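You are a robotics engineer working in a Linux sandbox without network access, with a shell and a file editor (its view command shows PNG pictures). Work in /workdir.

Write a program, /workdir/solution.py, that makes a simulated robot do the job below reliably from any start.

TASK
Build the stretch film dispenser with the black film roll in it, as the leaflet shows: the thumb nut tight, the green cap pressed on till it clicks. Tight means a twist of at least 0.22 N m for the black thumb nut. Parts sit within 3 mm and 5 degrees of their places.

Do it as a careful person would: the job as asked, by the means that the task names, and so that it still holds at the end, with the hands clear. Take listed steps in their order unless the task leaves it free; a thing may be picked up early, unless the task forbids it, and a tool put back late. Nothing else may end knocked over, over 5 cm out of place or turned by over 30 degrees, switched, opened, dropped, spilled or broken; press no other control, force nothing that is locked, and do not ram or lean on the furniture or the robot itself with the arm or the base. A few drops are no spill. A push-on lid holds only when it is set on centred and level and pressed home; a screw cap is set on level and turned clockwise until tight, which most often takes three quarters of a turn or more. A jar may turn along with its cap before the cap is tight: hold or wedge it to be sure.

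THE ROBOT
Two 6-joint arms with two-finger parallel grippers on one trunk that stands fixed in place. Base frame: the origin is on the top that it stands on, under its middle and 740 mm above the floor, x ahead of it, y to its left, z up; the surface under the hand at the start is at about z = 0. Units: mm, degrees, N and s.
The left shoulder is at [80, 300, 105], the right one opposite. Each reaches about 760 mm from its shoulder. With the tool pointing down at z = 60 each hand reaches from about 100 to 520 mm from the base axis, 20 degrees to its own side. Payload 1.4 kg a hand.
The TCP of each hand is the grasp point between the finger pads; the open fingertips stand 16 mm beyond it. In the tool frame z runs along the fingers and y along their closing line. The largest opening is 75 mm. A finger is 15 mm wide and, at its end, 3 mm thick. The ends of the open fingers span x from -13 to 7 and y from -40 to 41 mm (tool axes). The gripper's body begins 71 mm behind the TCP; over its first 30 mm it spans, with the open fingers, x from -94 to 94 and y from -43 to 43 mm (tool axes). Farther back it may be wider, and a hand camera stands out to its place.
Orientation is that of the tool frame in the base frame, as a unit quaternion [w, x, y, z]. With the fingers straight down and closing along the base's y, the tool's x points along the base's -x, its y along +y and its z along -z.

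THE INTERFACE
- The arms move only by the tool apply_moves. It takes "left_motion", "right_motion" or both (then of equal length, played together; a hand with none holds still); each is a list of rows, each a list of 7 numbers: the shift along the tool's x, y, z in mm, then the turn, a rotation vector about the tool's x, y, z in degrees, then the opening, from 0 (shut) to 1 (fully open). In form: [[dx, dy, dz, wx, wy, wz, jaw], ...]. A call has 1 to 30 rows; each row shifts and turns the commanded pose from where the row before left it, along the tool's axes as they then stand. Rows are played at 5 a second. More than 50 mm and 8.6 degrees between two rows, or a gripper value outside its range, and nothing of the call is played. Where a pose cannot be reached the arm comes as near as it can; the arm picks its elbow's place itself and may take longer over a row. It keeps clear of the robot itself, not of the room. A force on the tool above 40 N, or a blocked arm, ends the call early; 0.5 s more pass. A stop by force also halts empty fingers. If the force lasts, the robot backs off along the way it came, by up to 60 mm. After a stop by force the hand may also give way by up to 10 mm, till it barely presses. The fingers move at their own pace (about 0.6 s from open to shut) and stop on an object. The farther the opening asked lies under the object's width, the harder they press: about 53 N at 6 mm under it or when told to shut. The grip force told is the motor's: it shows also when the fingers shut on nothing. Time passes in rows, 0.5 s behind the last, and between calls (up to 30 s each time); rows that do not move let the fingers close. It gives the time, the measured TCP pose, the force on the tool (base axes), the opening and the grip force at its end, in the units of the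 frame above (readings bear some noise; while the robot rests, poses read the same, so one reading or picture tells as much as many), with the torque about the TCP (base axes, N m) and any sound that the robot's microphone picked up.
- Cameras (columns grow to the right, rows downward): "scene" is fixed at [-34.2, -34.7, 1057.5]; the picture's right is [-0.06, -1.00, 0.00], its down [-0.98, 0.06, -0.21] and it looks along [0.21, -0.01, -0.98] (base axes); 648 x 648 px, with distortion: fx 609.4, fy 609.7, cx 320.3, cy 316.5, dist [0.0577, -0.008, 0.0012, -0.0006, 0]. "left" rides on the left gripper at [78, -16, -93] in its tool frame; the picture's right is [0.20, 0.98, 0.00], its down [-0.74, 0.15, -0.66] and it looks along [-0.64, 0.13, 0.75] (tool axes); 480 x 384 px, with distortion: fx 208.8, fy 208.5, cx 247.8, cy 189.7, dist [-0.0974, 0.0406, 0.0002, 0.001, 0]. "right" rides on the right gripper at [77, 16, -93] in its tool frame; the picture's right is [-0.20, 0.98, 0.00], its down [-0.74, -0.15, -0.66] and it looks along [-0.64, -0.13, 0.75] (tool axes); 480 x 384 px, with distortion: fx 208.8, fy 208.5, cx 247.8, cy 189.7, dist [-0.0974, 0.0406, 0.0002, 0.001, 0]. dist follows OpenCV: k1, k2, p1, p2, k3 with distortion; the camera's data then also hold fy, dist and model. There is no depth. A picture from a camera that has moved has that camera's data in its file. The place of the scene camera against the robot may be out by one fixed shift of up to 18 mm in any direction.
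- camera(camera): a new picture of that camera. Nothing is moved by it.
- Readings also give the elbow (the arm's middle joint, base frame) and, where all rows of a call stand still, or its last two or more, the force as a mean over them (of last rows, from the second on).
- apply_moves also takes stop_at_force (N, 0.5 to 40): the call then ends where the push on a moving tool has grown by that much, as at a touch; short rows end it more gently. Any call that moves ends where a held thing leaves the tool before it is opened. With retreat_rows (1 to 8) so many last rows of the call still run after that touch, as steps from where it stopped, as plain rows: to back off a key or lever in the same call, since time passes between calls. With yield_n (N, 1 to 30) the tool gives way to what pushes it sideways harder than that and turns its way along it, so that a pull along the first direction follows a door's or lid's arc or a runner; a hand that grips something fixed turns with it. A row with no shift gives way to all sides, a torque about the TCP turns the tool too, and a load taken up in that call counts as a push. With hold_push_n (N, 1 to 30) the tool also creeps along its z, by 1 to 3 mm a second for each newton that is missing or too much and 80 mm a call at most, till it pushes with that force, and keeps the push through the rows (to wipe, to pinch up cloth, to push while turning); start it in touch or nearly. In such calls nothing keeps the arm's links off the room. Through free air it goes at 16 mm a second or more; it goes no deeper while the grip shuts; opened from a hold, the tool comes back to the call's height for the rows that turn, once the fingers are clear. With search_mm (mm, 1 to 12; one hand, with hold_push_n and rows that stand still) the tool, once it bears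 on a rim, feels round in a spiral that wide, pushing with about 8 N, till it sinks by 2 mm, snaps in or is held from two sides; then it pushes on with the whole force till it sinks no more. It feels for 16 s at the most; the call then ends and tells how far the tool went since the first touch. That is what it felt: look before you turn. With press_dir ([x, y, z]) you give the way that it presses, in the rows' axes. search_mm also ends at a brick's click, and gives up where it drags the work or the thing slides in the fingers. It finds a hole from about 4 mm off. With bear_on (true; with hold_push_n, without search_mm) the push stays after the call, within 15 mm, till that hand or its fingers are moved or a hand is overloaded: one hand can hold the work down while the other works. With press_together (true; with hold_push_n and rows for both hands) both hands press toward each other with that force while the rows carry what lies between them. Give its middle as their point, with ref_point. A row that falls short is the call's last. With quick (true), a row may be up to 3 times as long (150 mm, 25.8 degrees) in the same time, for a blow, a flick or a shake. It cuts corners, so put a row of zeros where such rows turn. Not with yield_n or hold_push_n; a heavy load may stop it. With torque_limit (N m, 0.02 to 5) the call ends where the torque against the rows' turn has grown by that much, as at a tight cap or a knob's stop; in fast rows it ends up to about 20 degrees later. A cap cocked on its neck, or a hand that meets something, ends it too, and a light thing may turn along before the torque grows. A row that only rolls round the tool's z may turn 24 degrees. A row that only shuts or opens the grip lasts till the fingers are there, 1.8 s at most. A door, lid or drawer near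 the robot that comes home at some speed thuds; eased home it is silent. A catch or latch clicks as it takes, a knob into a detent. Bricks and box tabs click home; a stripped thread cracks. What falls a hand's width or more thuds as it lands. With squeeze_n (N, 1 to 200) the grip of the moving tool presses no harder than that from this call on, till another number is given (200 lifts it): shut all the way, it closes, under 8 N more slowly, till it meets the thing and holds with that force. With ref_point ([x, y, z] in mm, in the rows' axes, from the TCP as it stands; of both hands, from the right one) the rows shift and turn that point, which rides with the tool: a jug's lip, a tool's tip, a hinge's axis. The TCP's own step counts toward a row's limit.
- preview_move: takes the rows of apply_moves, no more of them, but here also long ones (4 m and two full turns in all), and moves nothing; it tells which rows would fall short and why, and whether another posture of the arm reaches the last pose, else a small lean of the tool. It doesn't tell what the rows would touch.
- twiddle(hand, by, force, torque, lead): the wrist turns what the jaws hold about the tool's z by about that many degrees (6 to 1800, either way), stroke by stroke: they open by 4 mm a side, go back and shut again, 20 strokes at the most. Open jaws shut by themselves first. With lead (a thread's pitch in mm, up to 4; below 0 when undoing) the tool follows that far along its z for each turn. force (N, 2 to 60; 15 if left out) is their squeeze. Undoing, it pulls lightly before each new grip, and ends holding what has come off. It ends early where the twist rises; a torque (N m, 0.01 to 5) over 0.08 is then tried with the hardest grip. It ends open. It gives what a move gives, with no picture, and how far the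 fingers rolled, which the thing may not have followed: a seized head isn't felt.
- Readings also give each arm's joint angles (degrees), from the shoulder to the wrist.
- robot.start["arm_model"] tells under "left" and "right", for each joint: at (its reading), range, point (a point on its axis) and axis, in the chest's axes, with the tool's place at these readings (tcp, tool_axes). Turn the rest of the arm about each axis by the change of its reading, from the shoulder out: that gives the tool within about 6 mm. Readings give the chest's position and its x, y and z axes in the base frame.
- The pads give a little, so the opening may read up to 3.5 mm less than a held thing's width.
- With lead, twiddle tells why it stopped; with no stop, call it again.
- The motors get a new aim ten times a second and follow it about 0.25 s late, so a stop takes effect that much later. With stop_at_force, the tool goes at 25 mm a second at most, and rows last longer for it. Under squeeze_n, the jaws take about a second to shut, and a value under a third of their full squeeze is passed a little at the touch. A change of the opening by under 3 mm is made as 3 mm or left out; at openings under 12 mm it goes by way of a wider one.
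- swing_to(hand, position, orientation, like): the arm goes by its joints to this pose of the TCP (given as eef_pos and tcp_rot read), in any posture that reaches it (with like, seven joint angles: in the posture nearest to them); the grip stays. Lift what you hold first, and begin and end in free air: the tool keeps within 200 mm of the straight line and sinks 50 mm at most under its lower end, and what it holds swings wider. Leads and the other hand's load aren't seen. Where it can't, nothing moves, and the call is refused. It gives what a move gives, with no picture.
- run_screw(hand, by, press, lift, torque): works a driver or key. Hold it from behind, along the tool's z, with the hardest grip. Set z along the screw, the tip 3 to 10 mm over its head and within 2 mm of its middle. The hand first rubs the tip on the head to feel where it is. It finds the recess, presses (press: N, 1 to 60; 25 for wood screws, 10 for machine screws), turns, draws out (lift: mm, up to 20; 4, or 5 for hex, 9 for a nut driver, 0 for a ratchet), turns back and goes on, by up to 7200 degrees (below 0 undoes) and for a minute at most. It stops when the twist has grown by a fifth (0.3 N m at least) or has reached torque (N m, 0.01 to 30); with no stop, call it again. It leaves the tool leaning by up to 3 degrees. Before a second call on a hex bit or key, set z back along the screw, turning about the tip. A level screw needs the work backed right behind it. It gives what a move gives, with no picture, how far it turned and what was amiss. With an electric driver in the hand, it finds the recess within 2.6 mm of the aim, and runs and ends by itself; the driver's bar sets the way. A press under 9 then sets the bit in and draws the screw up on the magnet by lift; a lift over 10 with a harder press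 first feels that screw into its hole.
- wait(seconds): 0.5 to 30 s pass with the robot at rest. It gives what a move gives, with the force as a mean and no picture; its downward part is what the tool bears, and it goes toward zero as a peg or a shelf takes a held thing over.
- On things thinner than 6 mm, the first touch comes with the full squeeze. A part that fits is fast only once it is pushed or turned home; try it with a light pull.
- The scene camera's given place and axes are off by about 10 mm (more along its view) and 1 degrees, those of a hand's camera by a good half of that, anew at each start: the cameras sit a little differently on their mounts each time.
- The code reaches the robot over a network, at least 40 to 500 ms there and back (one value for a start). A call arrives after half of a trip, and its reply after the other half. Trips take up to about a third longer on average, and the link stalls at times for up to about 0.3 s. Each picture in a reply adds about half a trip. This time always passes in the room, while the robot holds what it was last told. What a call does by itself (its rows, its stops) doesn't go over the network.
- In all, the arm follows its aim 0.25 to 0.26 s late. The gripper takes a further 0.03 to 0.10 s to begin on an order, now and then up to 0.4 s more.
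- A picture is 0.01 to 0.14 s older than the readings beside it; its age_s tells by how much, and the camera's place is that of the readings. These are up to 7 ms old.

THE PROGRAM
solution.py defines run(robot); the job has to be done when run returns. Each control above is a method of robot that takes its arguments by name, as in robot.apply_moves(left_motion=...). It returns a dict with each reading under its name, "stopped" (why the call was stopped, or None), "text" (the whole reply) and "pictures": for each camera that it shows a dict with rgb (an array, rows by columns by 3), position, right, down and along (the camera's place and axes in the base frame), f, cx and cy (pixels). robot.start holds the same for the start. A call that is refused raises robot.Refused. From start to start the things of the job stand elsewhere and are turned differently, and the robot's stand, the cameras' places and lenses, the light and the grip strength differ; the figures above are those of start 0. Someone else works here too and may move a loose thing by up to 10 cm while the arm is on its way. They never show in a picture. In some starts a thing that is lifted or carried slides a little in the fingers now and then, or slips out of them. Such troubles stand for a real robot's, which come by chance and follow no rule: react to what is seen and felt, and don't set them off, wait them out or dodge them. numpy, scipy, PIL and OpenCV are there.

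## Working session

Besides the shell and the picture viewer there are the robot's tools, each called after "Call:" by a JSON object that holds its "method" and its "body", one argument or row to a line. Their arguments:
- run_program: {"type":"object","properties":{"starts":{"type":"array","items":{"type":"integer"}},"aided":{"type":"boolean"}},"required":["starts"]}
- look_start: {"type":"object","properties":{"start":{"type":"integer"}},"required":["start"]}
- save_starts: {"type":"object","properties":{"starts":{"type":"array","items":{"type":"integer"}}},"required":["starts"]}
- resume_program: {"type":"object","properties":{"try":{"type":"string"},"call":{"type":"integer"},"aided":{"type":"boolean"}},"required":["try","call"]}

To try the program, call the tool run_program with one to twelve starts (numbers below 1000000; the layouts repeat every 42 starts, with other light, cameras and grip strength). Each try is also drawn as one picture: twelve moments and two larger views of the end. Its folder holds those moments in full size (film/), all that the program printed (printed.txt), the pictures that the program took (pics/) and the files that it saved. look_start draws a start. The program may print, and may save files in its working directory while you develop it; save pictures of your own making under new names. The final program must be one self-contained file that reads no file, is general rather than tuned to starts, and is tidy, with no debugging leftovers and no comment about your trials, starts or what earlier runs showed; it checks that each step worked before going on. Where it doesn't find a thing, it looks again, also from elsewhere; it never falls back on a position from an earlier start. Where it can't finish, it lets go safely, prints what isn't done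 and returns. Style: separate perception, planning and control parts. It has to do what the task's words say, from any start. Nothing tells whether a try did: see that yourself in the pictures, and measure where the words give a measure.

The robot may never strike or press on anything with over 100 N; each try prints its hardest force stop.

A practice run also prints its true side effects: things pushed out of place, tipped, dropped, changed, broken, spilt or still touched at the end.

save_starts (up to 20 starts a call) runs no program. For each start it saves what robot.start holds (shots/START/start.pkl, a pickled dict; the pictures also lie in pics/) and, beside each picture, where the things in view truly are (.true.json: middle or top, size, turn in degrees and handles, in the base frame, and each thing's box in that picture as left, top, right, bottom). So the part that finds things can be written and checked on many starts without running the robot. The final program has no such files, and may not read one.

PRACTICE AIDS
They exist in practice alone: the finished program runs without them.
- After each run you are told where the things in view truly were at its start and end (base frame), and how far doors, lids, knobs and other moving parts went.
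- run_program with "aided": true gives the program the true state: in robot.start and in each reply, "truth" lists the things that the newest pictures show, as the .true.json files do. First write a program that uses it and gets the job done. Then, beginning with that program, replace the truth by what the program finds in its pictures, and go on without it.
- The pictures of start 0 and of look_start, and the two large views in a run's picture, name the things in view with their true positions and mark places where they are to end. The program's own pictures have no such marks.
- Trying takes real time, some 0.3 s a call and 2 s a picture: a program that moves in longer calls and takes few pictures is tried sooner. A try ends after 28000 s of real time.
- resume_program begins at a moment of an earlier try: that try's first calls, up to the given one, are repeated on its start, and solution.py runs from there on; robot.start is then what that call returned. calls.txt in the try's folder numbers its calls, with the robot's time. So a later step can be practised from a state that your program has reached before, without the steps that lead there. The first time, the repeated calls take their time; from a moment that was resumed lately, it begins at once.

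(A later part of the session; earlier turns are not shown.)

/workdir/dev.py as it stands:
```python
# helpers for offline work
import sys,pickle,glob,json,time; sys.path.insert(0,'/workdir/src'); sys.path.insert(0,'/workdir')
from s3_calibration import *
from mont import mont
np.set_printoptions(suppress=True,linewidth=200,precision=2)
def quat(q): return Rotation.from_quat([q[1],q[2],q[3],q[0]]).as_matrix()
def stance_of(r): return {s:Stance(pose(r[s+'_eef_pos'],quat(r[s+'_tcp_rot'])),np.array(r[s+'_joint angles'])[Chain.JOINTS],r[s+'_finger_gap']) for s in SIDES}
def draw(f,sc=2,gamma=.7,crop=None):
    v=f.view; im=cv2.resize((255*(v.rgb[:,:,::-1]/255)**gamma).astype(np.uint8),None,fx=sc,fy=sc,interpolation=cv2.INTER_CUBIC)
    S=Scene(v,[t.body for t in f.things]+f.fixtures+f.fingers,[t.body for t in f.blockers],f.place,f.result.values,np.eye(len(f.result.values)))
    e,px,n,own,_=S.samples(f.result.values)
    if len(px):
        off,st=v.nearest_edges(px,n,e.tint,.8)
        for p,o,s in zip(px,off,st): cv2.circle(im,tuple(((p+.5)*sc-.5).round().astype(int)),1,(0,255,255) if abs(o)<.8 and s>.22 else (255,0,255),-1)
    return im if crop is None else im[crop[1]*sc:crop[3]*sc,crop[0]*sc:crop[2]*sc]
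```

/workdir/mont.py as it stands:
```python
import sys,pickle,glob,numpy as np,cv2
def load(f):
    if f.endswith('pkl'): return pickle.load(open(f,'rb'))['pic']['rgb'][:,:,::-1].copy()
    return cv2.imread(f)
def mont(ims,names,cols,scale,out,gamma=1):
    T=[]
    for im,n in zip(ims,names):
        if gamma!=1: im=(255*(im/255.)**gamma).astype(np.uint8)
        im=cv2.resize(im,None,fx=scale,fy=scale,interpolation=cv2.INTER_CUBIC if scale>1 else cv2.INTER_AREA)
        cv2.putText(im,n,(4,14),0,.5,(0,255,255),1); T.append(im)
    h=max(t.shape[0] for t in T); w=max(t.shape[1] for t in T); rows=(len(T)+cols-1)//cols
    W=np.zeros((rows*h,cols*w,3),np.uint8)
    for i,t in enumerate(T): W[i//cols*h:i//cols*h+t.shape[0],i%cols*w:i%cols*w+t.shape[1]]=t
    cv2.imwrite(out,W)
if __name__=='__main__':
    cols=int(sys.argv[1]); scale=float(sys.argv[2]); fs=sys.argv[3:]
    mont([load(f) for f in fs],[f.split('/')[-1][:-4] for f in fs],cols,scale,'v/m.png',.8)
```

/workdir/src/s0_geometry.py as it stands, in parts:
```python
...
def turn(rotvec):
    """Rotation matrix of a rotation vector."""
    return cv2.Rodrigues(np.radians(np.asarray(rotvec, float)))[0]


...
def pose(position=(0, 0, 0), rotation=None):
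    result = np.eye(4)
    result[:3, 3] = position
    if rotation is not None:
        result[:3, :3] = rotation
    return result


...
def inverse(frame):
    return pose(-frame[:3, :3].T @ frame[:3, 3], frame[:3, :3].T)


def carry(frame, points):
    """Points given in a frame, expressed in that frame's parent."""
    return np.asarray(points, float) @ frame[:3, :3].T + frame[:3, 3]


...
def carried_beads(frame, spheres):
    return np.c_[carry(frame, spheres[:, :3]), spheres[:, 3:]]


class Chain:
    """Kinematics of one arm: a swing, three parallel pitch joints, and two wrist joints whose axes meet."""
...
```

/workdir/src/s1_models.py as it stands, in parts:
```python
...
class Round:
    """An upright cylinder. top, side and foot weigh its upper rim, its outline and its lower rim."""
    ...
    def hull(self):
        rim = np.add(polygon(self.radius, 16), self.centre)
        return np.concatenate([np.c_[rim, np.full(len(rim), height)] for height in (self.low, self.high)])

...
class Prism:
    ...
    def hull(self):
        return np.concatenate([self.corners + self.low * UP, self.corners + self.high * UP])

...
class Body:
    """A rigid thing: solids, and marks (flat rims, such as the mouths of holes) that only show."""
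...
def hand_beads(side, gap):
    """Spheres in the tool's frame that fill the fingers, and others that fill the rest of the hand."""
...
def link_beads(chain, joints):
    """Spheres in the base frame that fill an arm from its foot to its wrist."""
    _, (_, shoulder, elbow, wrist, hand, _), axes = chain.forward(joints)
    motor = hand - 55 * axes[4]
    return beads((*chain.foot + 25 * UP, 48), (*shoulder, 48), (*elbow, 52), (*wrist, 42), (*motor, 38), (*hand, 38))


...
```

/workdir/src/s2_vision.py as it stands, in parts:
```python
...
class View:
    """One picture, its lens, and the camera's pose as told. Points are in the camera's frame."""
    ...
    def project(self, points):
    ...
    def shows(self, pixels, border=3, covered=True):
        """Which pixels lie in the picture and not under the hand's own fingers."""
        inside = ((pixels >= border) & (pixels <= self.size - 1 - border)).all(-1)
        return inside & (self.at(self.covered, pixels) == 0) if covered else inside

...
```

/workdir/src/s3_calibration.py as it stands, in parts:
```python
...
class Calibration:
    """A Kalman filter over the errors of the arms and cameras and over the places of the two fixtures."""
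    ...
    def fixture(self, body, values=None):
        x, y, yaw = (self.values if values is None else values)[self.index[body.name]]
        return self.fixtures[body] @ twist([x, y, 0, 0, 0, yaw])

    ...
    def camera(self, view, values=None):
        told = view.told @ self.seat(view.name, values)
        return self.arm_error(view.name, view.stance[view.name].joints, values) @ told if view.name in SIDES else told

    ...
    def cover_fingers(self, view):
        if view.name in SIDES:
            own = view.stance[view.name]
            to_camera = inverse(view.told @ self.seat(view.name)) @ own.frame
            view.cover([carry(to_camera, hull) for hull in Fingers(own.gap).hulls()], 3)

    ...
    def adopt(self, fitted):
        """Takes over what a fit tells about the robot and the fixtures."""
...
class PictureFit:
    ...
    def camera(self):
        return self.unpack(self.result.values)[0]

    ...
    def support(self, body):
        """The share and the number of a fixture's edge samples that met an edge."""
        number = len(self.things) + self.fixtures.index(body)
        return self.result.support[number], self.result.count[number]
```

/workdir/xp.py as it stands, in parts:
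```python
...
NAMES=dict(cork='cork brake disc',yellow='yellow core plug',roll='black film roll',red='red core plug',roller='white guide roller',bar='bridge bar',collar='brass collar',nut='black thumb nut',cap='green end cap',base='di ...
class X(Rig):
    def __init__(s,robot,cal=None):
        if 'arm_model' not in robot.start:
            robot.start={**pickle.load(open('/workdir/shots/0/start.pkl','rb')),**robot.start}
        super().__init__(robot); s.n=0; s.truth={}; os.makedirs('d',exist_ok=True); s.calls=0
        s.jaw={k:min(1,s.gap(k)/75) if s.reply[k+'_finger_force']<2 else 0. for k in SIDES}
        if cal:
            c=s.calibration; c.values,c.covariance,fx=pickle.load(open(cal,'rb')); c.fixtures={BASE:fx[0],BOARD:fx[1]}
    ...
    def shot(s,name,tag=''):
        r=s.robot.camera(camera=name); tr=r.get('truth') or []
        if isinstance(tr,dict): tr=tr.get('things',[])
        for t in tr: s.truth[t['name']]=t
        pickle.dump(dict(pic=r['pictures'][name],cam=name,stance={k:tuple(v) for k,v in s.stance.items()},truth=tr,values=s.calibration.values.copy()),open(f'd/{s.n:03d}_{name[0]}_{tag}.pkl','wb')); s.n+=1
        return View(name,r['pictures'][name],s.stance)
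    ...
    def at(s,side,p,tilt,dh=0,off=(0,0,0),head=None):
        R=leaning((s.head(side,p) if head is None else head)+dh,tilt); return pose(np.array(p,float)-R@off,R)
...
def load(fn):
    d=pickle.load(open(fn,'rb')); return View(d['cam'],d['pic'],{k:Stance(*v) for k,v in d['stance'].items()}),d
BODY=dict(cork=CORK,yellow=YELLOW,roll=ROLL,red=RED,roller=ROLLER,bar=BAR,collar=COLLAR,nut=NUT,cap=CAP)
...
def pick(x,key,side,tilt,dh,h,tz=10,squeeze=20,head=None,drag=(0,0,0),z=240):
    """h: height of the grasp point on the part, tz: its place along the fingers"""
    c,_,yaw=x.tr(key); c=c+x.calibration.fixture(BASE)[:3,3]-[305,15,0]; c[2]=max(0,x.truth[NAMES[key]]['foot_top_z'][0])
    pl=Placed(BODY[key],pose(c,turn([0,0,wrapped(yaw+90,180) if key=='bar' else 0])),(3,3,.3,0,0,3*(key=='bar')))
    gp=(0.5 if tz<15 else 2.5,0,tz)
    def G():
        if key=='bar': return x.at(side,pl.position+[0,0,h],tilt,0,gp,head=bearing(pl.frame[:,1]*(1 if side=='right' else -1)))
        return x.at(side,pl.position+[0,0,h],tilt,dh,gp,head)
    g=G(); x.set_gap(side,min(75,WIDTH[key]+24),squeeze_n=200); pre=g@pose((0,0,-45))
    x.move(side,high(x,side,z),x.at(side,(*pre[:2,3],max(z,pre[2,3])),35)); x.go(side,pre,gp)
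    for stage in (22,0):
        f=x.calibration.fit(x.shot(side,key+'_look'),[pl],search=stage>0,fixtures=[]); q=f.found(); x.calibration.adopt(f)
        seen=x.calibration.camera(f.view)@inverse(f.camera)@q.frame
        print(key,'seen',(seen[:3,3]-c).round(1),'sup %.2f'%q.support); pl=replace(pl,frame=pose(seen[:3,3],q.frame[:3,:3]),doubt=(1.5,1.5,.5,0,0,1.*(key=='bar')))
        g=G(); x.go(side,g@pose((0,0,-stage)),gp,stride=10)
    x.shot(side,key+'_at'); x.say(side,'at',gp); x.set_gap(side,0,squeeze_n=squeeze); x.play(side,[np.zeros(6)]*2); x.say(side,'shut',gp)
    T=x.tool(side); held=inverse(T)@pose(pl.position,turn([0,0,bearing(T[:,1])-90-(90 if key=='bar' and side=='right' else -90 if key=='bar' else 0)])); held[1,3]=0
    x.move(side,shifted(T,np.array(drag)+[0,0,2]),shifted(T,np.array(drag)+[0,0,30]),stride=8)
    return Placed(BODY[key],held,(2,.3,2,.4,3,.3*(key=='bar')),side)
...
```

Call:
{"method": "run_program", "body": {
  "starts": [0,7,10,17,21,26,31,33,38,14],
  "aided": true
}}

```text
start 0: the program ran to its end; ended at 34 s after 24 calls; force stops 0; side effects: none; picture: runs/031_start0/film.png
truly, at the start (base frame, mm): cork brake disc middle [169.0, -22.0, 5.0], turned 90.0 degrees; yellow core plug middle [457.0, 14.0, 14.0], turned 161.0 degrees; black film roll middle [224.0, 171.0, 53.0], turned 63.0 degrees; red core plug middle [495.0, -272.0, 18.0], turned -116.0 degrees; white guide roller middle [388.0, -245.0, 69.0], turned -90.0 degrees; bridge bar middle [334.0, -193.0, 23.0], turned -91.0 degrees; brass collar middle [68.0, -56.0, 6.0], turned 101.0 degrees; black thumb nut middle [195.0, 4.0, 11.0], turned -48.0 degrees; green end cap middle [389.0, 57.0, 9.0], turned 179.0 degrees; amber shade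 middle [395.0, 290.0, 43.0], turned 90.0 degrees; amber shade middle [445.0, 370.0, 43.0], turned 90.0 degrees; amber shade middle [345.0, 370.0, 43.0], turned 90.0 degrees; silver knob middle [280.0, 300.0, 9.0], turned 90.0 degrees; silver knob middle [260.0, 370.0, 9.0], turned 90.0 degrees; brass sleeve middle [435.0, 485.0, 15.0], turned 90.0 degrees; brass sleeve middle [435.0, 570.0, 15.0], turned 90.0 degrees
truly, at the end (base frame, mm): cork brake disc middle [169.0, -22.0, 5.0], turned 90.0 degrees; yellow core plug middle [457.0, 14.0, 14.0], turned 161.0 degrees; black film roll middle [224.0, 171.0, 53.0], turned 63.0 degrees; red core plug middle [495.0, -272.0, 18.0], turned -116.0 degrees; white guide roller middle [388.0, -245.0, 69.0], turned -90.0 degrees; bridge bar middle [334.0, -193.0, 23.0], turned -91.0 degrees; brass collar middle [68.0, -56.0, 6.0], turned 101.0 degrees; black thumb nut middle [195.0, 4.0, 11.0], turned -48.0 degrees; green end cap middle [389.0, 57.0, 9.0], turned 179.0 degrees; amber shade middle [345.0, 370.0, 43.0], turned 90.0 degrees; silver knob middle [260.0, 370.0, 9.0], turned 90.0 degrees; silver knob middle [280.0, 300.0, 9.0], turned 90.0 degrees; amber shade middle [395.0, 290.0, 43.0], turned 90.0 degrees; amber shade middle [445.0, 370.0, 43.0], turned 90.0 degrees; table lamp base middle [310.0, 570.0, 41.0], turned -90.0 degrees; brass sleeve middle [435.0, 485.0, 15.0], turned 90.0 degrees

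start 7: the program ran to its end; ended at 33 s after 24 calls; force stops 0; side effects: none; picture: runs/031_start7/film.png
truly, at the start (base frame, mm): cork brake disc middle [168.0, 104.0, 5.0], turned 44.0 degrees; yellow core plug middle [415.0, 208.0, 14.0], turned 111.0 degrees; black film roll middle [501.0, 188.0, 53.0], turned -170.0 degrees; red core plug middle [112.0, -11.0, 18.0], turned -8.0 degrees; white guide roller middle [388.0, -245.0, 69.0], turned -90.0 degrees; bridge bar middle [328.0, -195.0, 23.0], turned -84.0 degrees; brass collar middle [430.0, -4.0, 6.0], turned 93.0 degrees; black thumb nut middle [294.0, -359.0, 10.0], turned -161.0 degrees; green end cap middle [199.0, -118.0, 9.0], turned -137.0 degrees; amber shade middle [395.0, 290.0, 43.0], turned 90.0 degrees; amber shade middle [445.0, 370.0, 43.0], turned 90.0 degrees; amber shade middle [345.0, 370.0, 43.0], turned 90.0 degrees; silver knob middle [280.0, 300.0, 9.0], turned 90.0 degrees; silver knob middle [260.0, 370.0, 9.0], turned 90.0 degrees; brass sleeve middle [435.0, 485.0, 15.0], turned 90.0 degrees; brass sleeve middle [435.0, 570.0, 15.0], turned 90.0 degrees
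truly, at the end (base frame, mm): cork brake disc middle [168.0, 104.0, 5.0], turned 44.0 degrees; yellow core plug middle [415.0, 208.0, 14.0], turned 111.0 degrees; black film roll middle [501.0, 188.0, 53.0], turned -170.0 degrees; red core plug middle [112.0, -11.0, 18.0], turned -8.0 degrees; white guide roller middle [388.0, -245.0, 69.0], turned -90.0 degrees; bridge bar middle [328.0, -195.0, 23.0], turned -84.0 degrees; brass collar middle [430.0, -4.0, 6.0], turned 93.0 degrees; black thumb nut middle [294.0, -359.0, 10.0], turned -161.0 degrees; green end cap middle [199.0, -118.0, 9.0], turned -137.0 degrees; amber shade middle [345.0, 370.0, 43.0], turned 90.0 degrees; silver knob middle [260.0, 370.0, 9.0], turned 90.0 degrees; silver knob middle [280.0, 300.0, 9.0], turned 90.0 degrees; amber shade middle [395.0, 290.0, 43.0], turned 90.0 degrees; amber shade middle [445.0, 370.0, 43.0], turned 90.0 degrees; table lamp base middle [310.0, 570.0, 41.0], turned -90.0 degrees; brass sleeve middle [435.0, 485.0, 15.0], turned 90.0 degrees

start 10: the program ran to its end; ended at 36 s after 24 calls; force stops 0; side effects: none; picture: runs/031_start10/film.png
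truly, at the start (base frame, mm): cork brake disc middle [315.0, 324.0, 5.0], turned 146.0 degrees; yellow core plug middle [170.0, 146.0, 14.0], turned -109.0 degrees; black film roll middle [429.0, 253.0, 53.0], turned 40.0 degrees; red core plug middle [464.0, 139.0, 18.0], turned -15.0 degrees; white guide roller middle [388.0, -145.0, 69.0], turned -90.0 degrees; bridge bar middle [330.0, -100.0, 23.0], turned -90.0 degrees; brass collar middle [441.0, 57.0, 6.0], turned -77.0 degrees; black thumb nut middle [561.0, -78.0, 10.0], turned -15.0 degrees; green end cap middle [103.0, -45.0, 9.0], turned 12.0 degrees; amber shade middle [395.0, 390.0, 43.0], turned 90.0 degrees; silver knob middle [280.0, 400.0, 9.0], turned 90.0 degrees; amber shade middle [445.0, 470.0, 43.0], turned 90.0 degrees; amber shade middle [345.0, 470.0, 43.0], turned 90.0 degrees; dispenser base middle [305.0, 115.0, 98.0], turned -90.0 degrees; blue plug middle [367.0, -495.0, 7.0], turned -90.0 degrees; silver knob middle [260.0, 470.0, 9.0], turned 90.0 degrees
truly, at the end (base frame, mm): cork brake disc middle [315.0, 324.0, 5.0], turned 146.0 degrees; yellow core plug middle [170.0, 146.0, 14.0], turned -109.0 degrees; black film roll middle [429.0, 253.0, 53.0], turned 40.0 degrees; red core plug middle [464.0, 139.0, 18.0], turned -15.0 degrees; white guide roller middle [388.0, -145.0, 69.0], turned -90.0 degrees; bridge bar middle [330.0, -100.0, 23.0], turned -90.0 degrees; brass collar middle [441.0, 57.0, 6.0], turned -77.0 degrees; black thumb nut middle [561.0, -78.0, 10.0], turned -15.0 degrees; green end cap middle [103.0, -45.0, 9.0], turned 12.0 degrees; amber shade middle [345.0, 470.0, 43.0], turned 90.0 degrees; amber shade middle [395.0, 390.0, 43.0], turned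 90.0 degrees; silver knob middle [280.0, 400.0, 9.0], turned 90.0 degrees; silver knob middle [260.0, 470.0, 9.0], turned 90.0 degrees; amber shade middle [445.0, 470.0, 43.0], turned 90.0 degrees; blue plug middle [367.0, -495.0, 7.0], turned -90.0 degrees; brass sleeve middle [435.0, 585.0, 15.0], turned 90.0 degrees

start 17: the program ran to its end; ended at 33 s after 24 calls; force stops 0; side effects: none; picture: runs/031_start17/film.png
truly, at the start (base frame, mm): cork brake disc middle [489.0, 275.0, 5.0], turned 101.0 degrees; yellow core plug middle [244.0, 231.0, 14.0], turned 8.0 degrees; black film roll middle [458.0, 99.0, 53.0], turned -130.0 degrees; red core plug middle [423.0, -13.0, 18.0], turned 107.0 degrees; white guide roller middle [388.0, -195.0, 69.0], turned -90.0 degrees; bridge bar middle [336.0, -147.0, 23.0], turned -91.0 degrees; brass collar middle [378.0, 210.0, 6.0], turned 50.0 degrees; black thumb nut middle [238.0, -271.0, 10.0], turned -151.0 degrees; green end cap middle [252.0, -93.0, 17.0], turned -42.0 degrees; amber shade middle [395.0, 340.0, 43.0], turned 90.0 degrees; amber shade middle [445.0, 420.0, 43.0], turned 90.0 degrees; amber shade middle [345.0, 420.0, 43.0], turned 90.0 degrees; silver knob middle [280.0, 350.0, 9.0], turned 90.0 degrees; silver knob middle [260.0, 420.0, 9.0], turned 90.0 degrees; brass sleeve middle [435.0, 535.0, 15.0], turned 90.0 degrees; dispenser base middle [305.0, 65.0, 98.0], turned -90.0 degrees
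truly, at the end (base frame, mm): cork brake disc middle [489.0, 275.0, 5.0], turned 101.0 degrees; yellow core plug middle [244.0, 231.0, 14.0], turned 8.0 degrees; black film roll middle [458.0, 99.0, 53.0], turned -130.0 degrees; red core plug middle [423.0, -13.0, 18.0], turned 107.0 degrees; white guide roller middle [388.0, -195.0, 69.0], turned -90.0 degrees; bridge bar middle [336.0, -147.0, 23.0], turned -91.0 degrees; brass collar middle [378.0, 210.0, 6.0], turned 50.0 degrees; black thumb nut middle [238.0, -271.0, 10.0], turned -151.0 degrees; green end cap middle [252.0, -93.0, 17.0], turned -42.0 degrees; amber shade middle [345.0, 420.0, 43.0], turned 90.0 degrees; silver knob middle [280.0, 350.0, 9.0], turned 90.0 degrees; amber shade middle [395.0, 340.0, 43.0], turned 90.0 degrees; silver knob middle [260.0, 420.0, 9.0], turned 90.0 degrees; amber shade middle [445.0, 420.0, 43.0], turned 90.0 degrees; blue plug middle [367.0, -545.0, 7.0], turned -90.0 degrees; brass sleeve middle [435.0, 535.0, 15.0], turned 90.0 degrees

start 21: the program ran to its end; ended at 32 s after 24 calls; force stops 0; side effects: none; picture: runs/031_start21/film.png
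truly, at the start (base frame, mm): cork brake disc middle [352.0, 291.0, 5.0], turned 124.0 degrees; yellow core plug middle [145.0, 185.0, 14.0], turned 2.0 degrees; black film roll middle [468.0, 164.0, 53.0], turned -36.0 degrees; red core plug middle [477.0, 8.0, 18.0], turned 171.0 degrees; white guide roller middle [388.0, -145.0, 69.0], turned -90.0 degrees; bridge bar middle [330.0, -100.0, 23.0], turned -90.0 degrees; brass collar middle [288.0, -29.0, 14.0], turned 179.0 degrees; black thumb nut middle [118.0, -75.0, 10.0], turned 85.0 degrees; green end cap middle [266.0, -284.0, 9.0], turned -145.0 degrees; amber shade middle [395.0, 390.0, 43.0], turned 90.0 degrees; silver knob middle [280.0, 400.0, 9.0], turned 90.0 degrees; amber shade middle [445.0, 470.0, 43.0], turned 90.0 degrees; amber shade middle [345.0, 470.0, 43.0], turned 90.0 degrees; dispenser base middle [305.0, 115.0, 98.0], turned -90.0 degrees; blue plug middle [367.0, -495.0, 7.0], turned -90.0 degrees; silver knob middle [260.0, 470.0, 9.0], turned 90.0 degrees
truly, at the end (base frame, mm): cork brake disc middle [352.0, 291.0, 5.0], turned 124.0 degrees; yellow core plug middle [145.0, 185.0, 14.0], turned 2.0 degrees; black film roll middle [468.0, 164.0, 53.0], turned -36.0 degrees; red core plug middle [477.0, 8.0, 18.0], turned 171.0 degrees; bridge bar middle [330.0, -100.0, 23.0], turned -90.0 degrees; brass collar middle [288.0, -29.0, 14.0], turned 179.0 degrees; green end cap middle [266.0, -284.0, 9.0], turned -145.0 degrees; amber shade middle [345.0, 470.0, 43.0], turned 90.0 degrees; amber shade middle [395.0, 390.0, 43.0], turned 90.0 degrees; silver knob middle [280.0, 400.0, 9.0], turned 90.0 degrees; silver knob middle [260.0, 470.0, 9.0], turned 90.0 degrees;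 amber shade middle [445.0, 470.0, 43.0], turned 90.0 degrees; blue plug middle [367.0, -495.0, 7.0], turned -90.0 degrees; brass sleeve middle [435.0, 585.0, 15.0], turned 90.0 degrees; dispenser base middle [305.0, 115.0, 98.0], turned -90.0 degrees; table lamp base middle [310.0, 670.0, 41.0], turned -90.0 degrees

start 26: the program ran to its end; ended at 38 s after 24 calls; force stops 0; side effects: none; picture: runs/031_start26/film.png
truly, at the start (base frame, mm): cork brake disc middle [120.0, 128.0, 5.0], turned -143.0 degrees; yellow core plug middle [428.0, 75.0, 14.0], turned 29.0 degrees; black film roll middle [149.0, -1.0, 53.0], turned 99.0 degrees; red core plug middle [434.0, -11.0, 18.0], turned 86.0 degrees; white guide roller middle [388.0, -245.0, 69.0], turned -90.0 degrees; bridge bar middle [330.0, -200.0, 23.0], turned -90.0 degrees; brass collar middle [269.0, -111.0, 10.0], turned 7.0 degrees; black thumb nut middle [369.0, -329.0, 10.0], turned -38.0 degrees; green end cap middle [188.0, -119.0, 9.0], turned 0.0 degrees; amber shade middle [395.0, 290.0, 43.0], turned 90.0 degrees; amber shade middle [445.0, 370.0, 43.0], turned 90.0 degrees; amber shade middle [345.0, 370.0, 43.0], turned 90.0 degrees; silver knob middle [280.0, 300.0, 9.0], turned 90.0 degrees; silver knob middle [260.0, 370.0, 9.0], turned 90.0 degrees; brass sleeve middle [435.0, 485.0, 15.0], turned 90.0 degrees; brass sleeve middle [435.0, 570.0, 15.0], turned 90.0 degrees
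truly, at the end (base frame, mm): cork brake disc middle [120.0, 128.0, 5.0], turned -143.0 degrees; yellow core plug middle [428.0, 75.0, 14.0], turned 29.0 degrees; black film roll middle [149.0, -1.0, 53.0], turned 99.0 degrees; red core plug middle [434.0, -11.0, 18.0], turned 86.0 degrees; white guide roller middle [388.0, -245.0, 69.0], turned -90.0 degrees; bridge bar middle [330.0, -200.0, 23.0], turned -90.0 degrees; brass collar middle [269.0, -111.0, 10.0], turned 7.0 degrees; black thumb nut middle [369.0, -329.0, 10.0], turned -38.0 degrees; green end cap middle [188.0, -119.0, 9.0], turned 0.0 degrees; amber shade middle [345.0, 370.0, 43.0], turned 90.0 degrees; silver knob middle [260.0, 370.0, 9.0], turned 90.0 degrees; silver knob middle [280.0, 300.0, 9.0], turned 90.0 degrees; amber shade middle [395.0, 290.0, 43.0], turned 90.0 degrees; amber shade middle [445.0, 370.0, 43.0], turned 90.0 degrees; table lamp base middle [310.0, 570.0, 41.0], turned -90.0 degrees; brass sleeve middle [435.0, 485.0, 15.0], turned 90.0 degrees

start 31: the program ran to its end; ended at 38 s after 24 calls; force stops 0; side effects: none; picture: runs/031_start31/film.png
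truly, at the start (base frame, mm): cork brake disc middle [408.0, 62.0, 5.0], turned 65.0 degrees; yellow core plug middle [436.0, -110.0, 14.0], turned -78.0 degrees; black film roll middle [289.0, 112.0, 53.0], turned 155.0 degrees; red core plug middle [117.0, -142.0, 18.0], turned 169.0 degrees; white guide roller middle [388.0, -345.0, 69.0], turned -90.0 degrees; bridge bar middle [332.0, -295.0, 23.0], turned -91.0 degrees; brass collar middle [461.0, -198.0, 6.0], turned -55.0 degrees; black thumb nut middle [271.0, -437.0, 10.0], turned -70.0 degrees; green end cap middle [488.0, -347.0, 9.0], turned 118.0 degrees; amber shade middle [445.0, 270.0, 43.0], turned 90.0 degrees; amber shade middle [345.0, 270.0, 43.0], turned 90.0 degrees; amber shade middle [395.0, 190.0, 43.0], turned 90.0 degrees; brass sleeve middle [435.0, 385.0, 15.0], turned 90.0 degrees; silver knob middle [280.0, 200.0, 9.0], turned 90.0 degrees; dispenser base middle [305.0, -85.0, 98.0], turned -90.0 degrees; brass sleeve middle [435.0, 470.0, 15.0], turned 90.0 degrees
truly, at the end (base frame, mm): cork brake disc middle [408.0, 62.0, 5.0], turned 65.0 degrees; yellow core plug middle [436.0, -110.0, 14.0], turned -78.0 degrees; black film roll middle [289.0, 112.0, 53.0], turned 155.0 degrees; red core plug middle [117.0, -142.0, 18.0], turned 169.0 degrees; white guide roller middle [388.0, -345.0, 69.0], turned -90.0 degrees; bridge bar middle [332.0, -295.0, 23.0], turned -91.0 degrees; brass collar middle [461.0, -198.0, 6.0], turned -55.0 degrees; black thumb nut middle [271.0, -437.0, 10.0], turned -70.0 degrees; green end cap middle [488.0, -347.0, 9.0], turned 118.0 degrees; amber shade middle [345.0, 270.0, 43.0], turned 90.0 degrees; table lamp base middle [310.0, 470.0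, 41.0], turned -90.0 degrees; silver knob middle [260.0, 270.0, 9.0], turned 90.0 degrees; brass sleeve middle [435.0, 385.0, 15.0], turned 90.0 degrees; amber shade middle [445.0, 270.0, 43.0], turned 90.0 degrees; brass sleeve middle [435.0, 470.0, 15.0], turned 90.0 degrees; silver knob middle [280.0, 200.0, 9.0], turned 90.0 degrees

start 33: the program ran to its end; ended at 39 s after 24 calls; force stops 0; side effects: none; picture: runs/031_start33/film.png
truly, at the start (base frame, mm): cork brake disc middle [156.0, 26.0, 5.0], turned -178.0 degrees; yellow core plug middle [222.0, 155.0, 14.0], turned -166.0 degrees; black film roll middle [441.0, 105.0, 53.0], turned -149.0 degrees; red core plug middle [481.0, 5.0, 18.0], turned 77.0 degrees; white guide roller middle [388.0, -295.0, 69.0], turned -88.0 degrees; bridge bar middle [330.0, -250.0, 23.0], turned -90.0 degrees; brass collar middle [266.0, -332.0, 11.0], turned -26.0 degrees; black thumb nut middle [499.0, -243.0, 10.0], turned -82.0 degrees; green end cap middle [488.0, -60.0, 9.0], turned -91.0 degrees; amber shade middle [445.0, 320.0, 43.0], turned 90.0 degrees; amber shade middle [395.0, 240.0, 43.0], turned 90.0 degrees; amber shade middle [345.0, 320.0, 43.0], turned 90.0 degrees; silver knob middle [280.0, 250.0, 9.0], turned 90.0 degrees; silver knob middle [260.0, 320.0, 9.0], turned 90.0 degrees; brass sleeve middle [435.0, 435.0, 15.0], turned 90.0 degrees; brass sleeve middle [435.0, 520.0, 15.0], turned 90.0 degrees
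truly, at the end (base frame, mm): cork brake disc middle [156.0, 26.0, 5.0], turned -178.0 degrees; yellow core plug middle [222.0, 155.0, 14.0], turned -166.0 degrees; black film roll middle [441.0, 105.0, 53.0], turned -149.0 degrees; red core plug middle [481.0, 5.0, 18.0], turned 77.0 degrees; white guide roller middle [388.0, -295.0, 69.0], turned -88.0 degrees; bridge bar middle [330.0, -250.0, 23.0], turned -90.0 degrees; brass collar middle [266.0, -332.0, 11.0], turned -26.0 degrees; black thumb nut middle [499.0, -243.0, 10.0], turned -82.0 degrees; green end cap middle [488.0, -60.0, 9.0], turned -91.0 degrees; amber shade middle [345.0, 320.0, 43.0], turned 90.0 degrees; silver knob middle [260.0, 320.0, 9.0], turned 90.0 degrees; table lamp base middle [310.0, 520.0, 41.0], turned -90.0 degrees; silver knob middle [280.0, 250.0, 9.0], turned 90.0 degrees; amber shade middle [445.0, 320.0, 43.0], turned 90.0 degrees; amber shade middle [395.0, 240.0, 43.0], turned 90.0 degrees; brass sleeve middle [435.0, 435.0, 15.0], turned 90.0 degrees

start 38: the program ran to its end; ended at 34 s after 24 calls; force stops 0; side effects: none; picture: runs/031_start38/film.png
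truly, at the start (base frame, mm): cork brake disc middle [466.0, 206.0, 5.0], turned 161.0 degrees; yellow core plug middle [66.0, 125.0, 14.0], turned -68.0 degrees; black film roll middle [302.0, 252.0, 53.0], turned -159.0 degrees; red core plug middle [98.0, -93.0, 18.0], turned 46.0 degrees; white guide roller middle [338.0, -195.0, 69.0], turned -90.0 degrees; bridge bar middle [275.0, -148.0, 23.0], turned -86.0 degrees; brass collar middle [142.0, 45.0, 6.0], turned 62.0 degrees; black thumb nut middle [386.0, -2.0, 10.0], turned 161.0 degrees; green end cap middle [146.0, -193.0, 9.0], turned -114.0 degrees; amber shade middle [345.0, 340.0, 43.0], turned 90.0 degrees; amber shade middle [395.0, 420.0, 43.0], turned 90.0 degrees; amber shade middle [295.0, 420.0, 43.0], turned 90.0 degrees; silver knob middle [230.0, 350.0, 9.0], turned 90.0 degrees; spares carton middle [620.0, -375.0, 55.0], turned 93.0 degrees; silver knob middle [210.0, 420.0, 9.0], turned 90.0 degrees; brass sleeve middle [385.0, 535.0, 15.0], turned 90.0 degrees
truly, at the end (base frame, mm): cork brake disc middle [466.0, 206.0, 5.0], turned 161.0 degrees; yellow core plug middle [66.0, 125.0, 14.0], turned -68.0 degrees; black film roll middle [302.0, 252.0, 53.0], turned -159.0 degrees; red core plug middle [98.0, -93.0, 18.0], turned 46.0 degrees; white guide roller middle [338.0, -195.0, 69.0], turned -90.0 degrees; bridge bar middle [275.0, -148.0, 23.0], turned -86.0 degrees; brass collar middle [142.0, 45.0, 6.0], turned 62.0 degrees; black thumb nut middle [386.0, -2.0, 10.0], turned 161.0 degrees; green end cap middle [146.0, -193.0, 9.0], turned -114.0 degrees; amber shade middle [295.0, 420.0, 43.0], turned 90.0 degrees; amber shade middle [345.0, 340.0, 43.0], turned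 90.0 degrees; amber shade middle [395.0, 420.0, 43.0], turned 90.0 degrees; silver knob middle [230.0, 350.0, 9.0], turned 90.0 degrees; silver knob middle [210.0, 420.0, 9.0], turned 90.0 degrees; blue plug middle [317.0, -545.0, 7.0], turned -90.0 degrees; brass sleeve middle [385.0, 535.0, 15.0], turned 90.0 degrees

start 14: the program ran to its end; ended at 33 s after 24 calls; force stops 0; side effects: none; picture: runs/031_start14/film.png
truly, at the start (base frame, mm): cork brake disc middle [79.0, 132.0, 5.0], turned 127.0 degrees; yellow core plug middle [275.0, 176.0, 14.0], turned 10.0 degrees; black film roll middle [180.0, 95.0, 53.0], turned 9.0 degrees; red core plug middle [411.0, 192.0, 18.0], turned 177.0 degrees; white guide roller middle [388.0, -245.0, 69.0], turned -90.0 degrees; bridge bar middle [340.0, -195.0, 23.0], turned -95.0 degrees; brass collar middle [432.0, 54.0, 6.0], turned 169.0 degrees; black thumb nut middle [210.0, -297.0, 10.0], turned -50.0 degrees; green end cap middle [394.0, -203.0, 17.0], turned 131.0 degrees; amber shade middle [395.0, 290.0, 43.0], turned 90.0 degrees; amber shade middle [445.0, 370.0, 43.0], turned 90.0 degrees; amber shade middle [345.0, 370.0, 43.0], turned 90.0 degrees; silver knob middle [280.0, 300.0, 9.0], turned 90.0 degrees; brass sleeve middle [435.0, 485.0, 15.0], turned 90.0 degrees; brass sleeve middle [435.0, 570.0, 15.0], turned 90.0 degrees; table lamp base middle [310.0, 570.0, 41.0], turned -90.0 degrees
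truly, at the end (base frame, mm): cork brake disc middle [79.0, 132.0, 5.0], turned 127.0 degrees; yellow core plug middle [275.0, 176.0, 14.0], turned 10.0 degrees; black film roll middle [180.0, 95.0, 53.0], turned 9.0 degrees; red core plug middle [411.0, 192.0, 18.0], turned 177.0 degrees; white guide roller middle [388.0, -245.0, 69.0], turned -90.0 degrees; bridge bar middle [340.0, -195.0, 23.0], turned -95.0 degrees; brass collar middle [432.0, 54.0, 6.0], turned 169.0 degrees; black thumb nut middle [210.0, -297.0, 10.0], turned -50.0 degrees; green end cap middle [394.0, -203.0, 17.0], turned 131.0 degrees; amber shade middle [345.0, 370.0, 43.0], turned 90.0 degrees; silver knob middle [260.0, 370.0, 9.0], turned 90.0 degrees; silver knob middle [280.0, 300.0, 9.0], turned 90.0 degrees; amber shade middle [395.0, 290.0, 43.0], turned 90.0 degrees; amber shade middle [445.0, 370.0, 43.0], turned 90.0 degrees; table lamp base middle [310.0, 570.0, 41.0], turned -90.0 degrees; brass sleeve middle [435.0, 485.0, 15.0], turned 90.0 degrees
```

```bash
cd /workdir; ls runs | tail -3; python3 mont.py 4 0.75 runs/031_start10/d/*.pkl
```

```text
031_start33
031_start38
031_start7
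```

View /workdir/v/m.png

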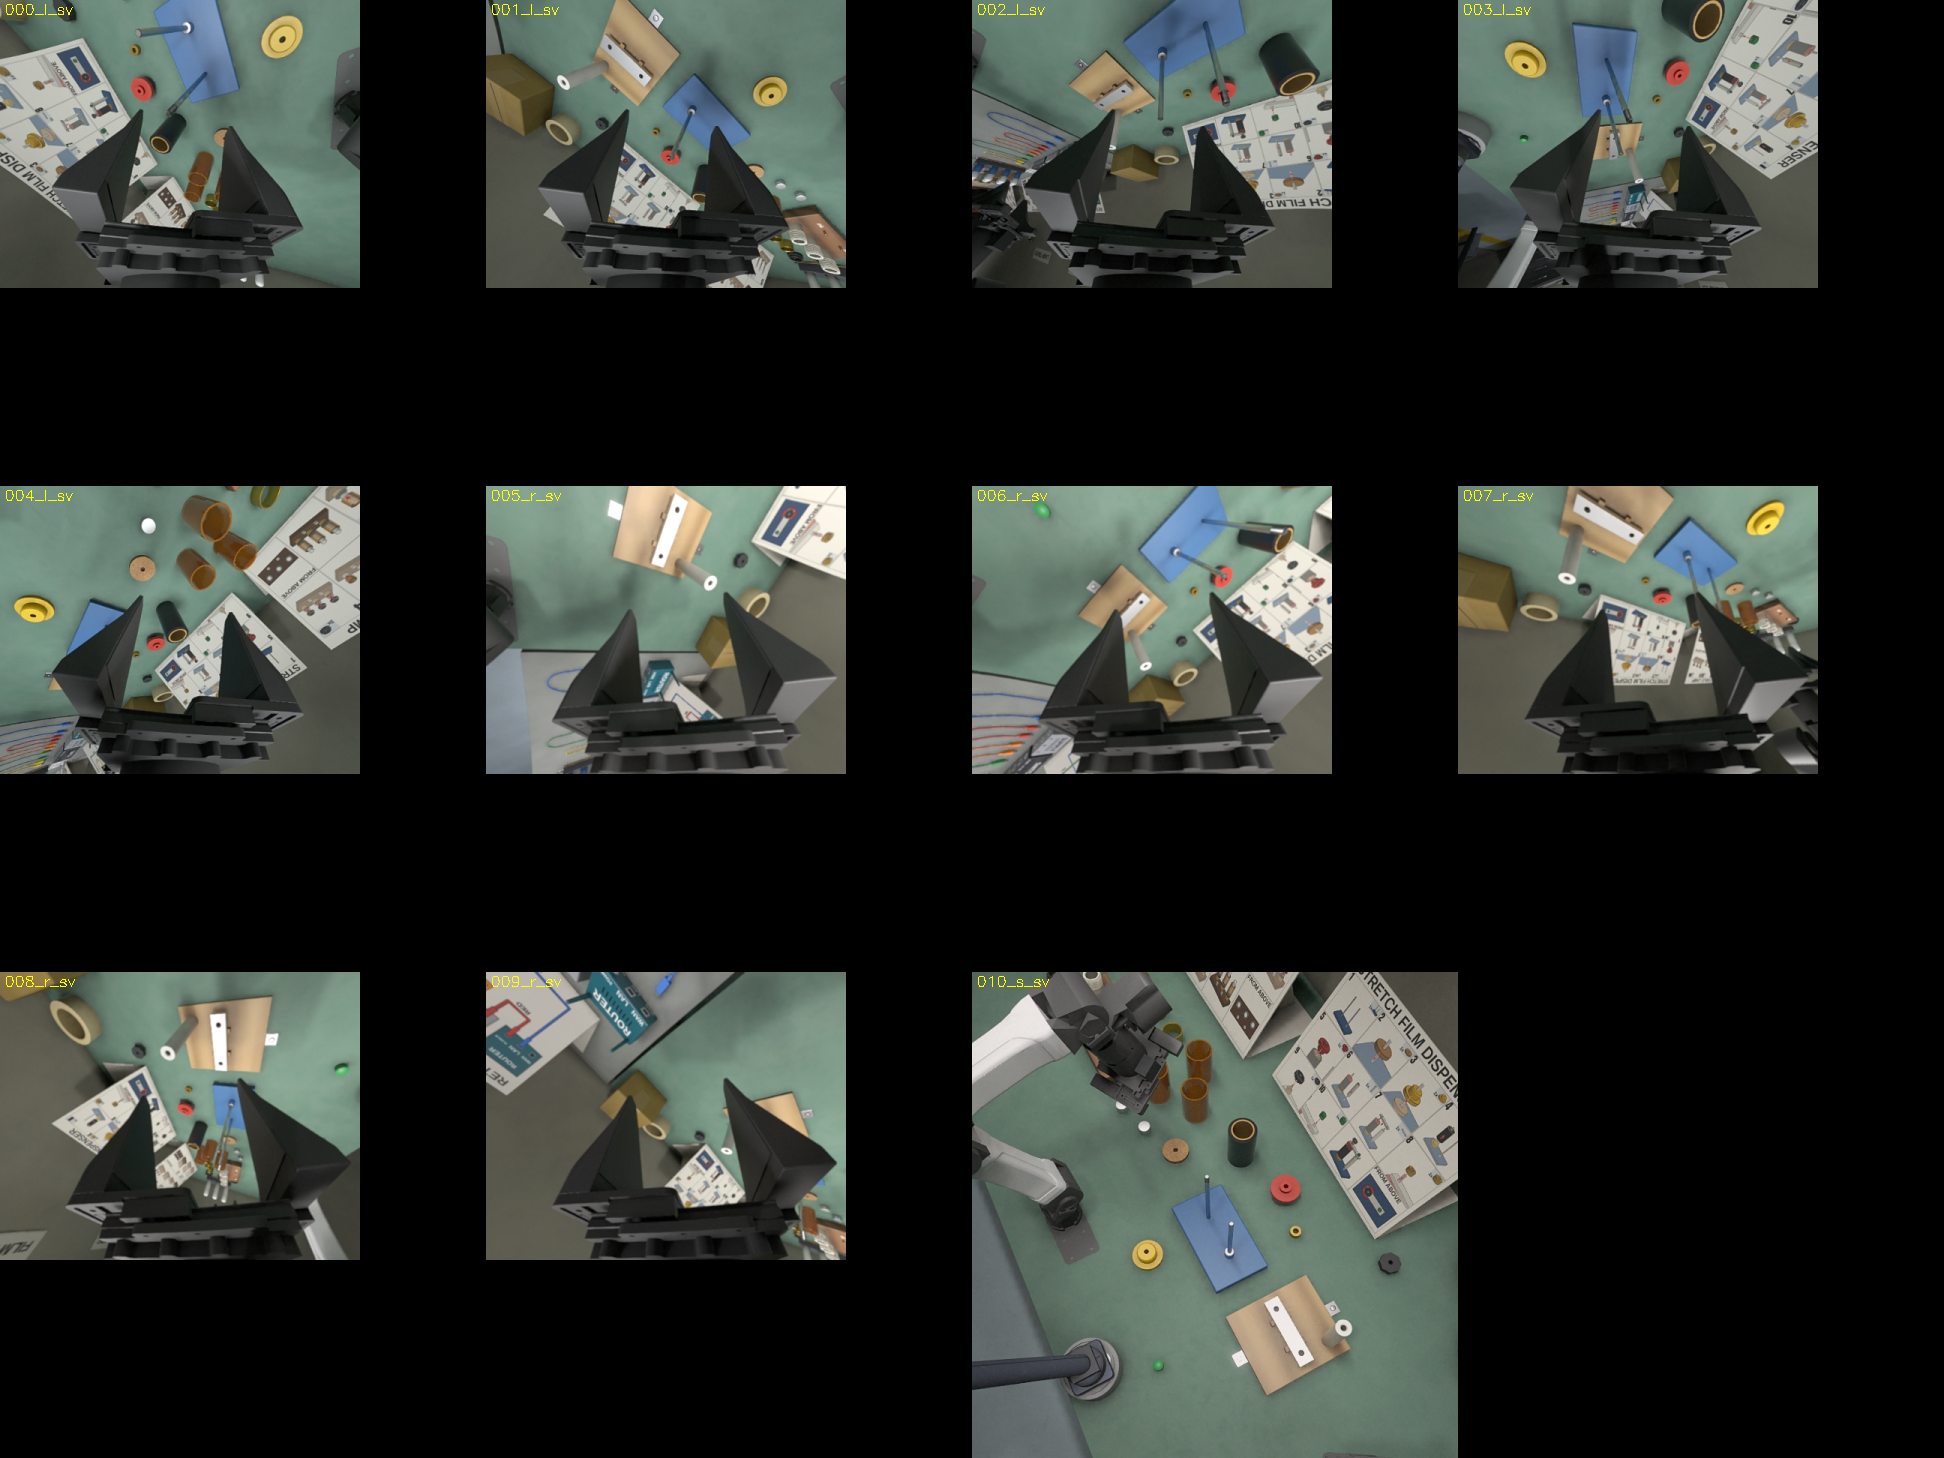

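```bash
cd /workdir; cat > a3.py <<'E'
# calibrate survey runs with truth-given fixtures, and gather colour samples
from xp import *
def tones(rgb):
    r,g,b=np.moveaxis(np.log(cv2.GaussianBlur(rgb,(0,0),.7)+8),-1,0); return np.dstack([r-g,b-g,g])
def sil(v,cam,body,frame,er):
    m=np.zeros(v.rgb.shape[:2],np.uint8)
    for s in body.solids:
        P=carry(inverse(cam)@frame,s.hull())
        if P[:,2].min()>20: cv2.fillConvexPoly(m,cv2.convexHull(np.rint(v.project(P)).astype(np.int32)),1)
    k=np.ones((2*abs(er)+1,)*2,np.uint8)
    return (cv2.erode(m,k) if er>0 else cv2.dilate(m,k))>0
OUT={}
for run in sorted(glob.glob('runs/03[01]_*')):
    st=pickle.load(open(run+'/start.pkl','rb')); C=Calibration({k:Chain(st,k) for k in SIDES}); D=[load(f) for f in sorted(glob.glob(run+'/d/*.pkl'))]; T={}
    for v,d in D:
        for t in d['truth']: T[t['name'] if t['name'] in NAMES.values() else t['name']+str(t['centre'])]=t
    r=T[NAMES['roller']]['centre']; b=np.array([r[0]-83,r[1]+260,0])
    for k in SIDES: C.adopt(C.fit(View(k,st['pictures'][k],stance_of(st)),fingers=True,search=True))
    C.fixtures={BASE:pose(b),BOARD:pose(b+[25,-215,0])}; log=[]
    for v,d in D:
        f=C.fit(v,fingers=v.name!='scene',search=True); s=f.result
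        if (s.count[:2].sum()>25 and s.count[:2].sum()/ (s.count[:2]/np.maximum(s.support[:2],1e-3)).sum()>.5): C.adopt(f)
        else: log.append(v.name[0]+'%.0f'%s.count[:2].sum())
    print(run[5:],log,C.fixture(BASE)[:2,3]-b[:2],end=' | ')
    things={}
    for n,t in T.items():
        key=[k for k,q in NAMES.items() if q==n]; c=np.array(t['centre'],float); c[2]=t['foot_top_z'][0]
        if t['tilt']>10 or n==NAMES['base']: continue
        if key: things[key[0]]=(BODY[key[0]],pose(c,turn(t['yaw']*UP)))
        elif n.split()[0] in('amber','silver','brass'): things[n]=(Body(n,(Round(t['size'][0]/2,0,t['size'][2]),)),pose(c))
    things['base']=(BASE,pose(b)); things['board']=(BOARD,pose(b+[25,-215,0]))
    G=np.mgrid[100:500:10,-350:350:10].reshape(2,-1).T; G=np.c_[G,0*G[:,0]]; mats={}; items=[]
    for v,d in D:
        cam=C.camera(v); C.cover_fingers(v); m=v.covered.copy(); B=[MAST]
        for k in SIDES:
            B+=[link_beads(C.chains[k],v.stance[k].joints)]+([carried_beads(v.stance[k].frame,h) for h in hand_beads(k,75)] if k!=v.name else [])
        B=carried_beads(inverse(cam),np.concatenate(B)); B=B[B[:,2]>B[:,3]+60]
        for p,q in zip(v.project(B[:,:3]),B): cv2.circle(m,tuple(p.astype(int)),int((q[3]+12)/q[2]*v.focal[0]),1,-1)
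        v.covered=m; t=tones(v.rgb); P=carry(inverse(cam),G); px=v.project(P); ok=v.shows(px)&(P[:,2]>0); mats.setdefault(v.name,[]).append(v.at(t,px[ok])); items.append((v,cam,t,px[ok]))
    for v,cam,t,px in items:
        t=t-np.median(np.concatenate(mats[v.name]),0); big={n:sil(v,cam,*q,-4) for n,q in things.items()}; dist={n:np.linalg.norm(q[1][:3,3]-cam[:3,3])+1000*(n in('base','board')) for n,q in things.items()}
        for n,q in things.items():
            if dist[n]%1000>500 and v.name!='scene': continue
            body=q[0] if n!='base' else Body('b',BASE.solids[:1]); m=sil(v,cam,body,q[1],2)&(v.covered==0)
            for o in things:
                if o!=n and (dist[o]<dist[n] or n=='board'): m&=~big[o]
            x=t[m]; OUT.setdefault(n.split('[')[0],[]).append(x[np.random.permutation(len(x))[:60]])
        free=~v.at(np.any(list(big.values()),0),px); OUT.setdefault('mat',[]).append(v.at(t,px[free])[::8])
OUT={k:np.concatenate(v) for k,v in OUT.items()}; pickle.dump(OUT,open('colours.pkl','wb'))
im=np.full((2*300*2,6*300,3),255,np.uint8)
for i,(k,v) in enumerate(OUT.items()):
    ox,oy=i%6*300,i//6*400
    for x in v[::max(1,len(v)//1500)]:
        cv2.circle(im,(int(ox+100+x[0]*110),int(oy+50-x[1]*110)),0,(0,0,0),-1); cv2.circle(im,(int(ox+100+x[0]*110),int(oy+290-x[2]*55)),0,(200,0,0),-1)
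    cv2.line(im,(ox+100,oy),(ox+100,oy+400),(0,0,255)); cv2.line(im,(ox,oy+50),(ox+300,oy+50),(0,0,255)); cv2.line(im,(ox,oy+290),(ox+300,oy+290),(0,0,255)); cv2.putText(im,k,(ox+5,oy+15),0,.5,(0,100,0))
cv2.imwrite('v/m.png',cv2.resize(im,None,fx=.75,fy=.75,interpolation=cv2.INTER_AREA))
E
time python3 a3.py
```

```text
030_start0 ['l0', 'l0'] [-1.13  3.86] | 030_start1 ['l0', 'l0'] [8.4  7.91] | 030_start12 ['l0', 'l0'] [2.14 4.3 ] | 030_start2 ['l0', 'l0'] [-3.78  1.28] | 030_start21 ['l16', 'l22', 'l77', 'r6'] [10.33  3.68] | 030_start26 ['l0', 'l0'] [13.58  5.27] | 030_start3 ['l1', 'l51'] [ 5.43 -8.19] | 030_start33 ['l0', 'l2'] [-2.68  3.67] | 030_start37 ['l0', 'l10'] [-1.78 -3.25] | 030_start38 ['l0', 'l0', 'r23', 'r13'] [ 4.18 -0.98] | 030_start6 ['l0', 'l6', 'r4', 'r75', 'r72', 'r38'] [-7.27 -2.86] | 030_start7 ['l3', 'l0'] [-2.33  4.04] | 031_start0 ['l5'] [-2.48  2.61] | 031_start10 ['l20', 'r19'] [2.95 5.69] | 031_start14 [] [-1.86 -4.9 ] | 031_start17 ['l19'] [5.46 0.81] | 031_start21 [] [8.3  3.27] | 031_start26 ['l59', 'l4', 'r56', 'r38', 's125'] [19.34  5.71] | 031_start31 ['l1', 'l0'] [-3.69  2.34] | 031_start33 ['l2'] [-7.94  6.53] | 031_start38 [] [ 3.61 -2.74] | 031_start7 ['l19'] [-2.36  2.17] | 
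real	0m55.283s
user	0m55.025s
sys	0m0.352s
```

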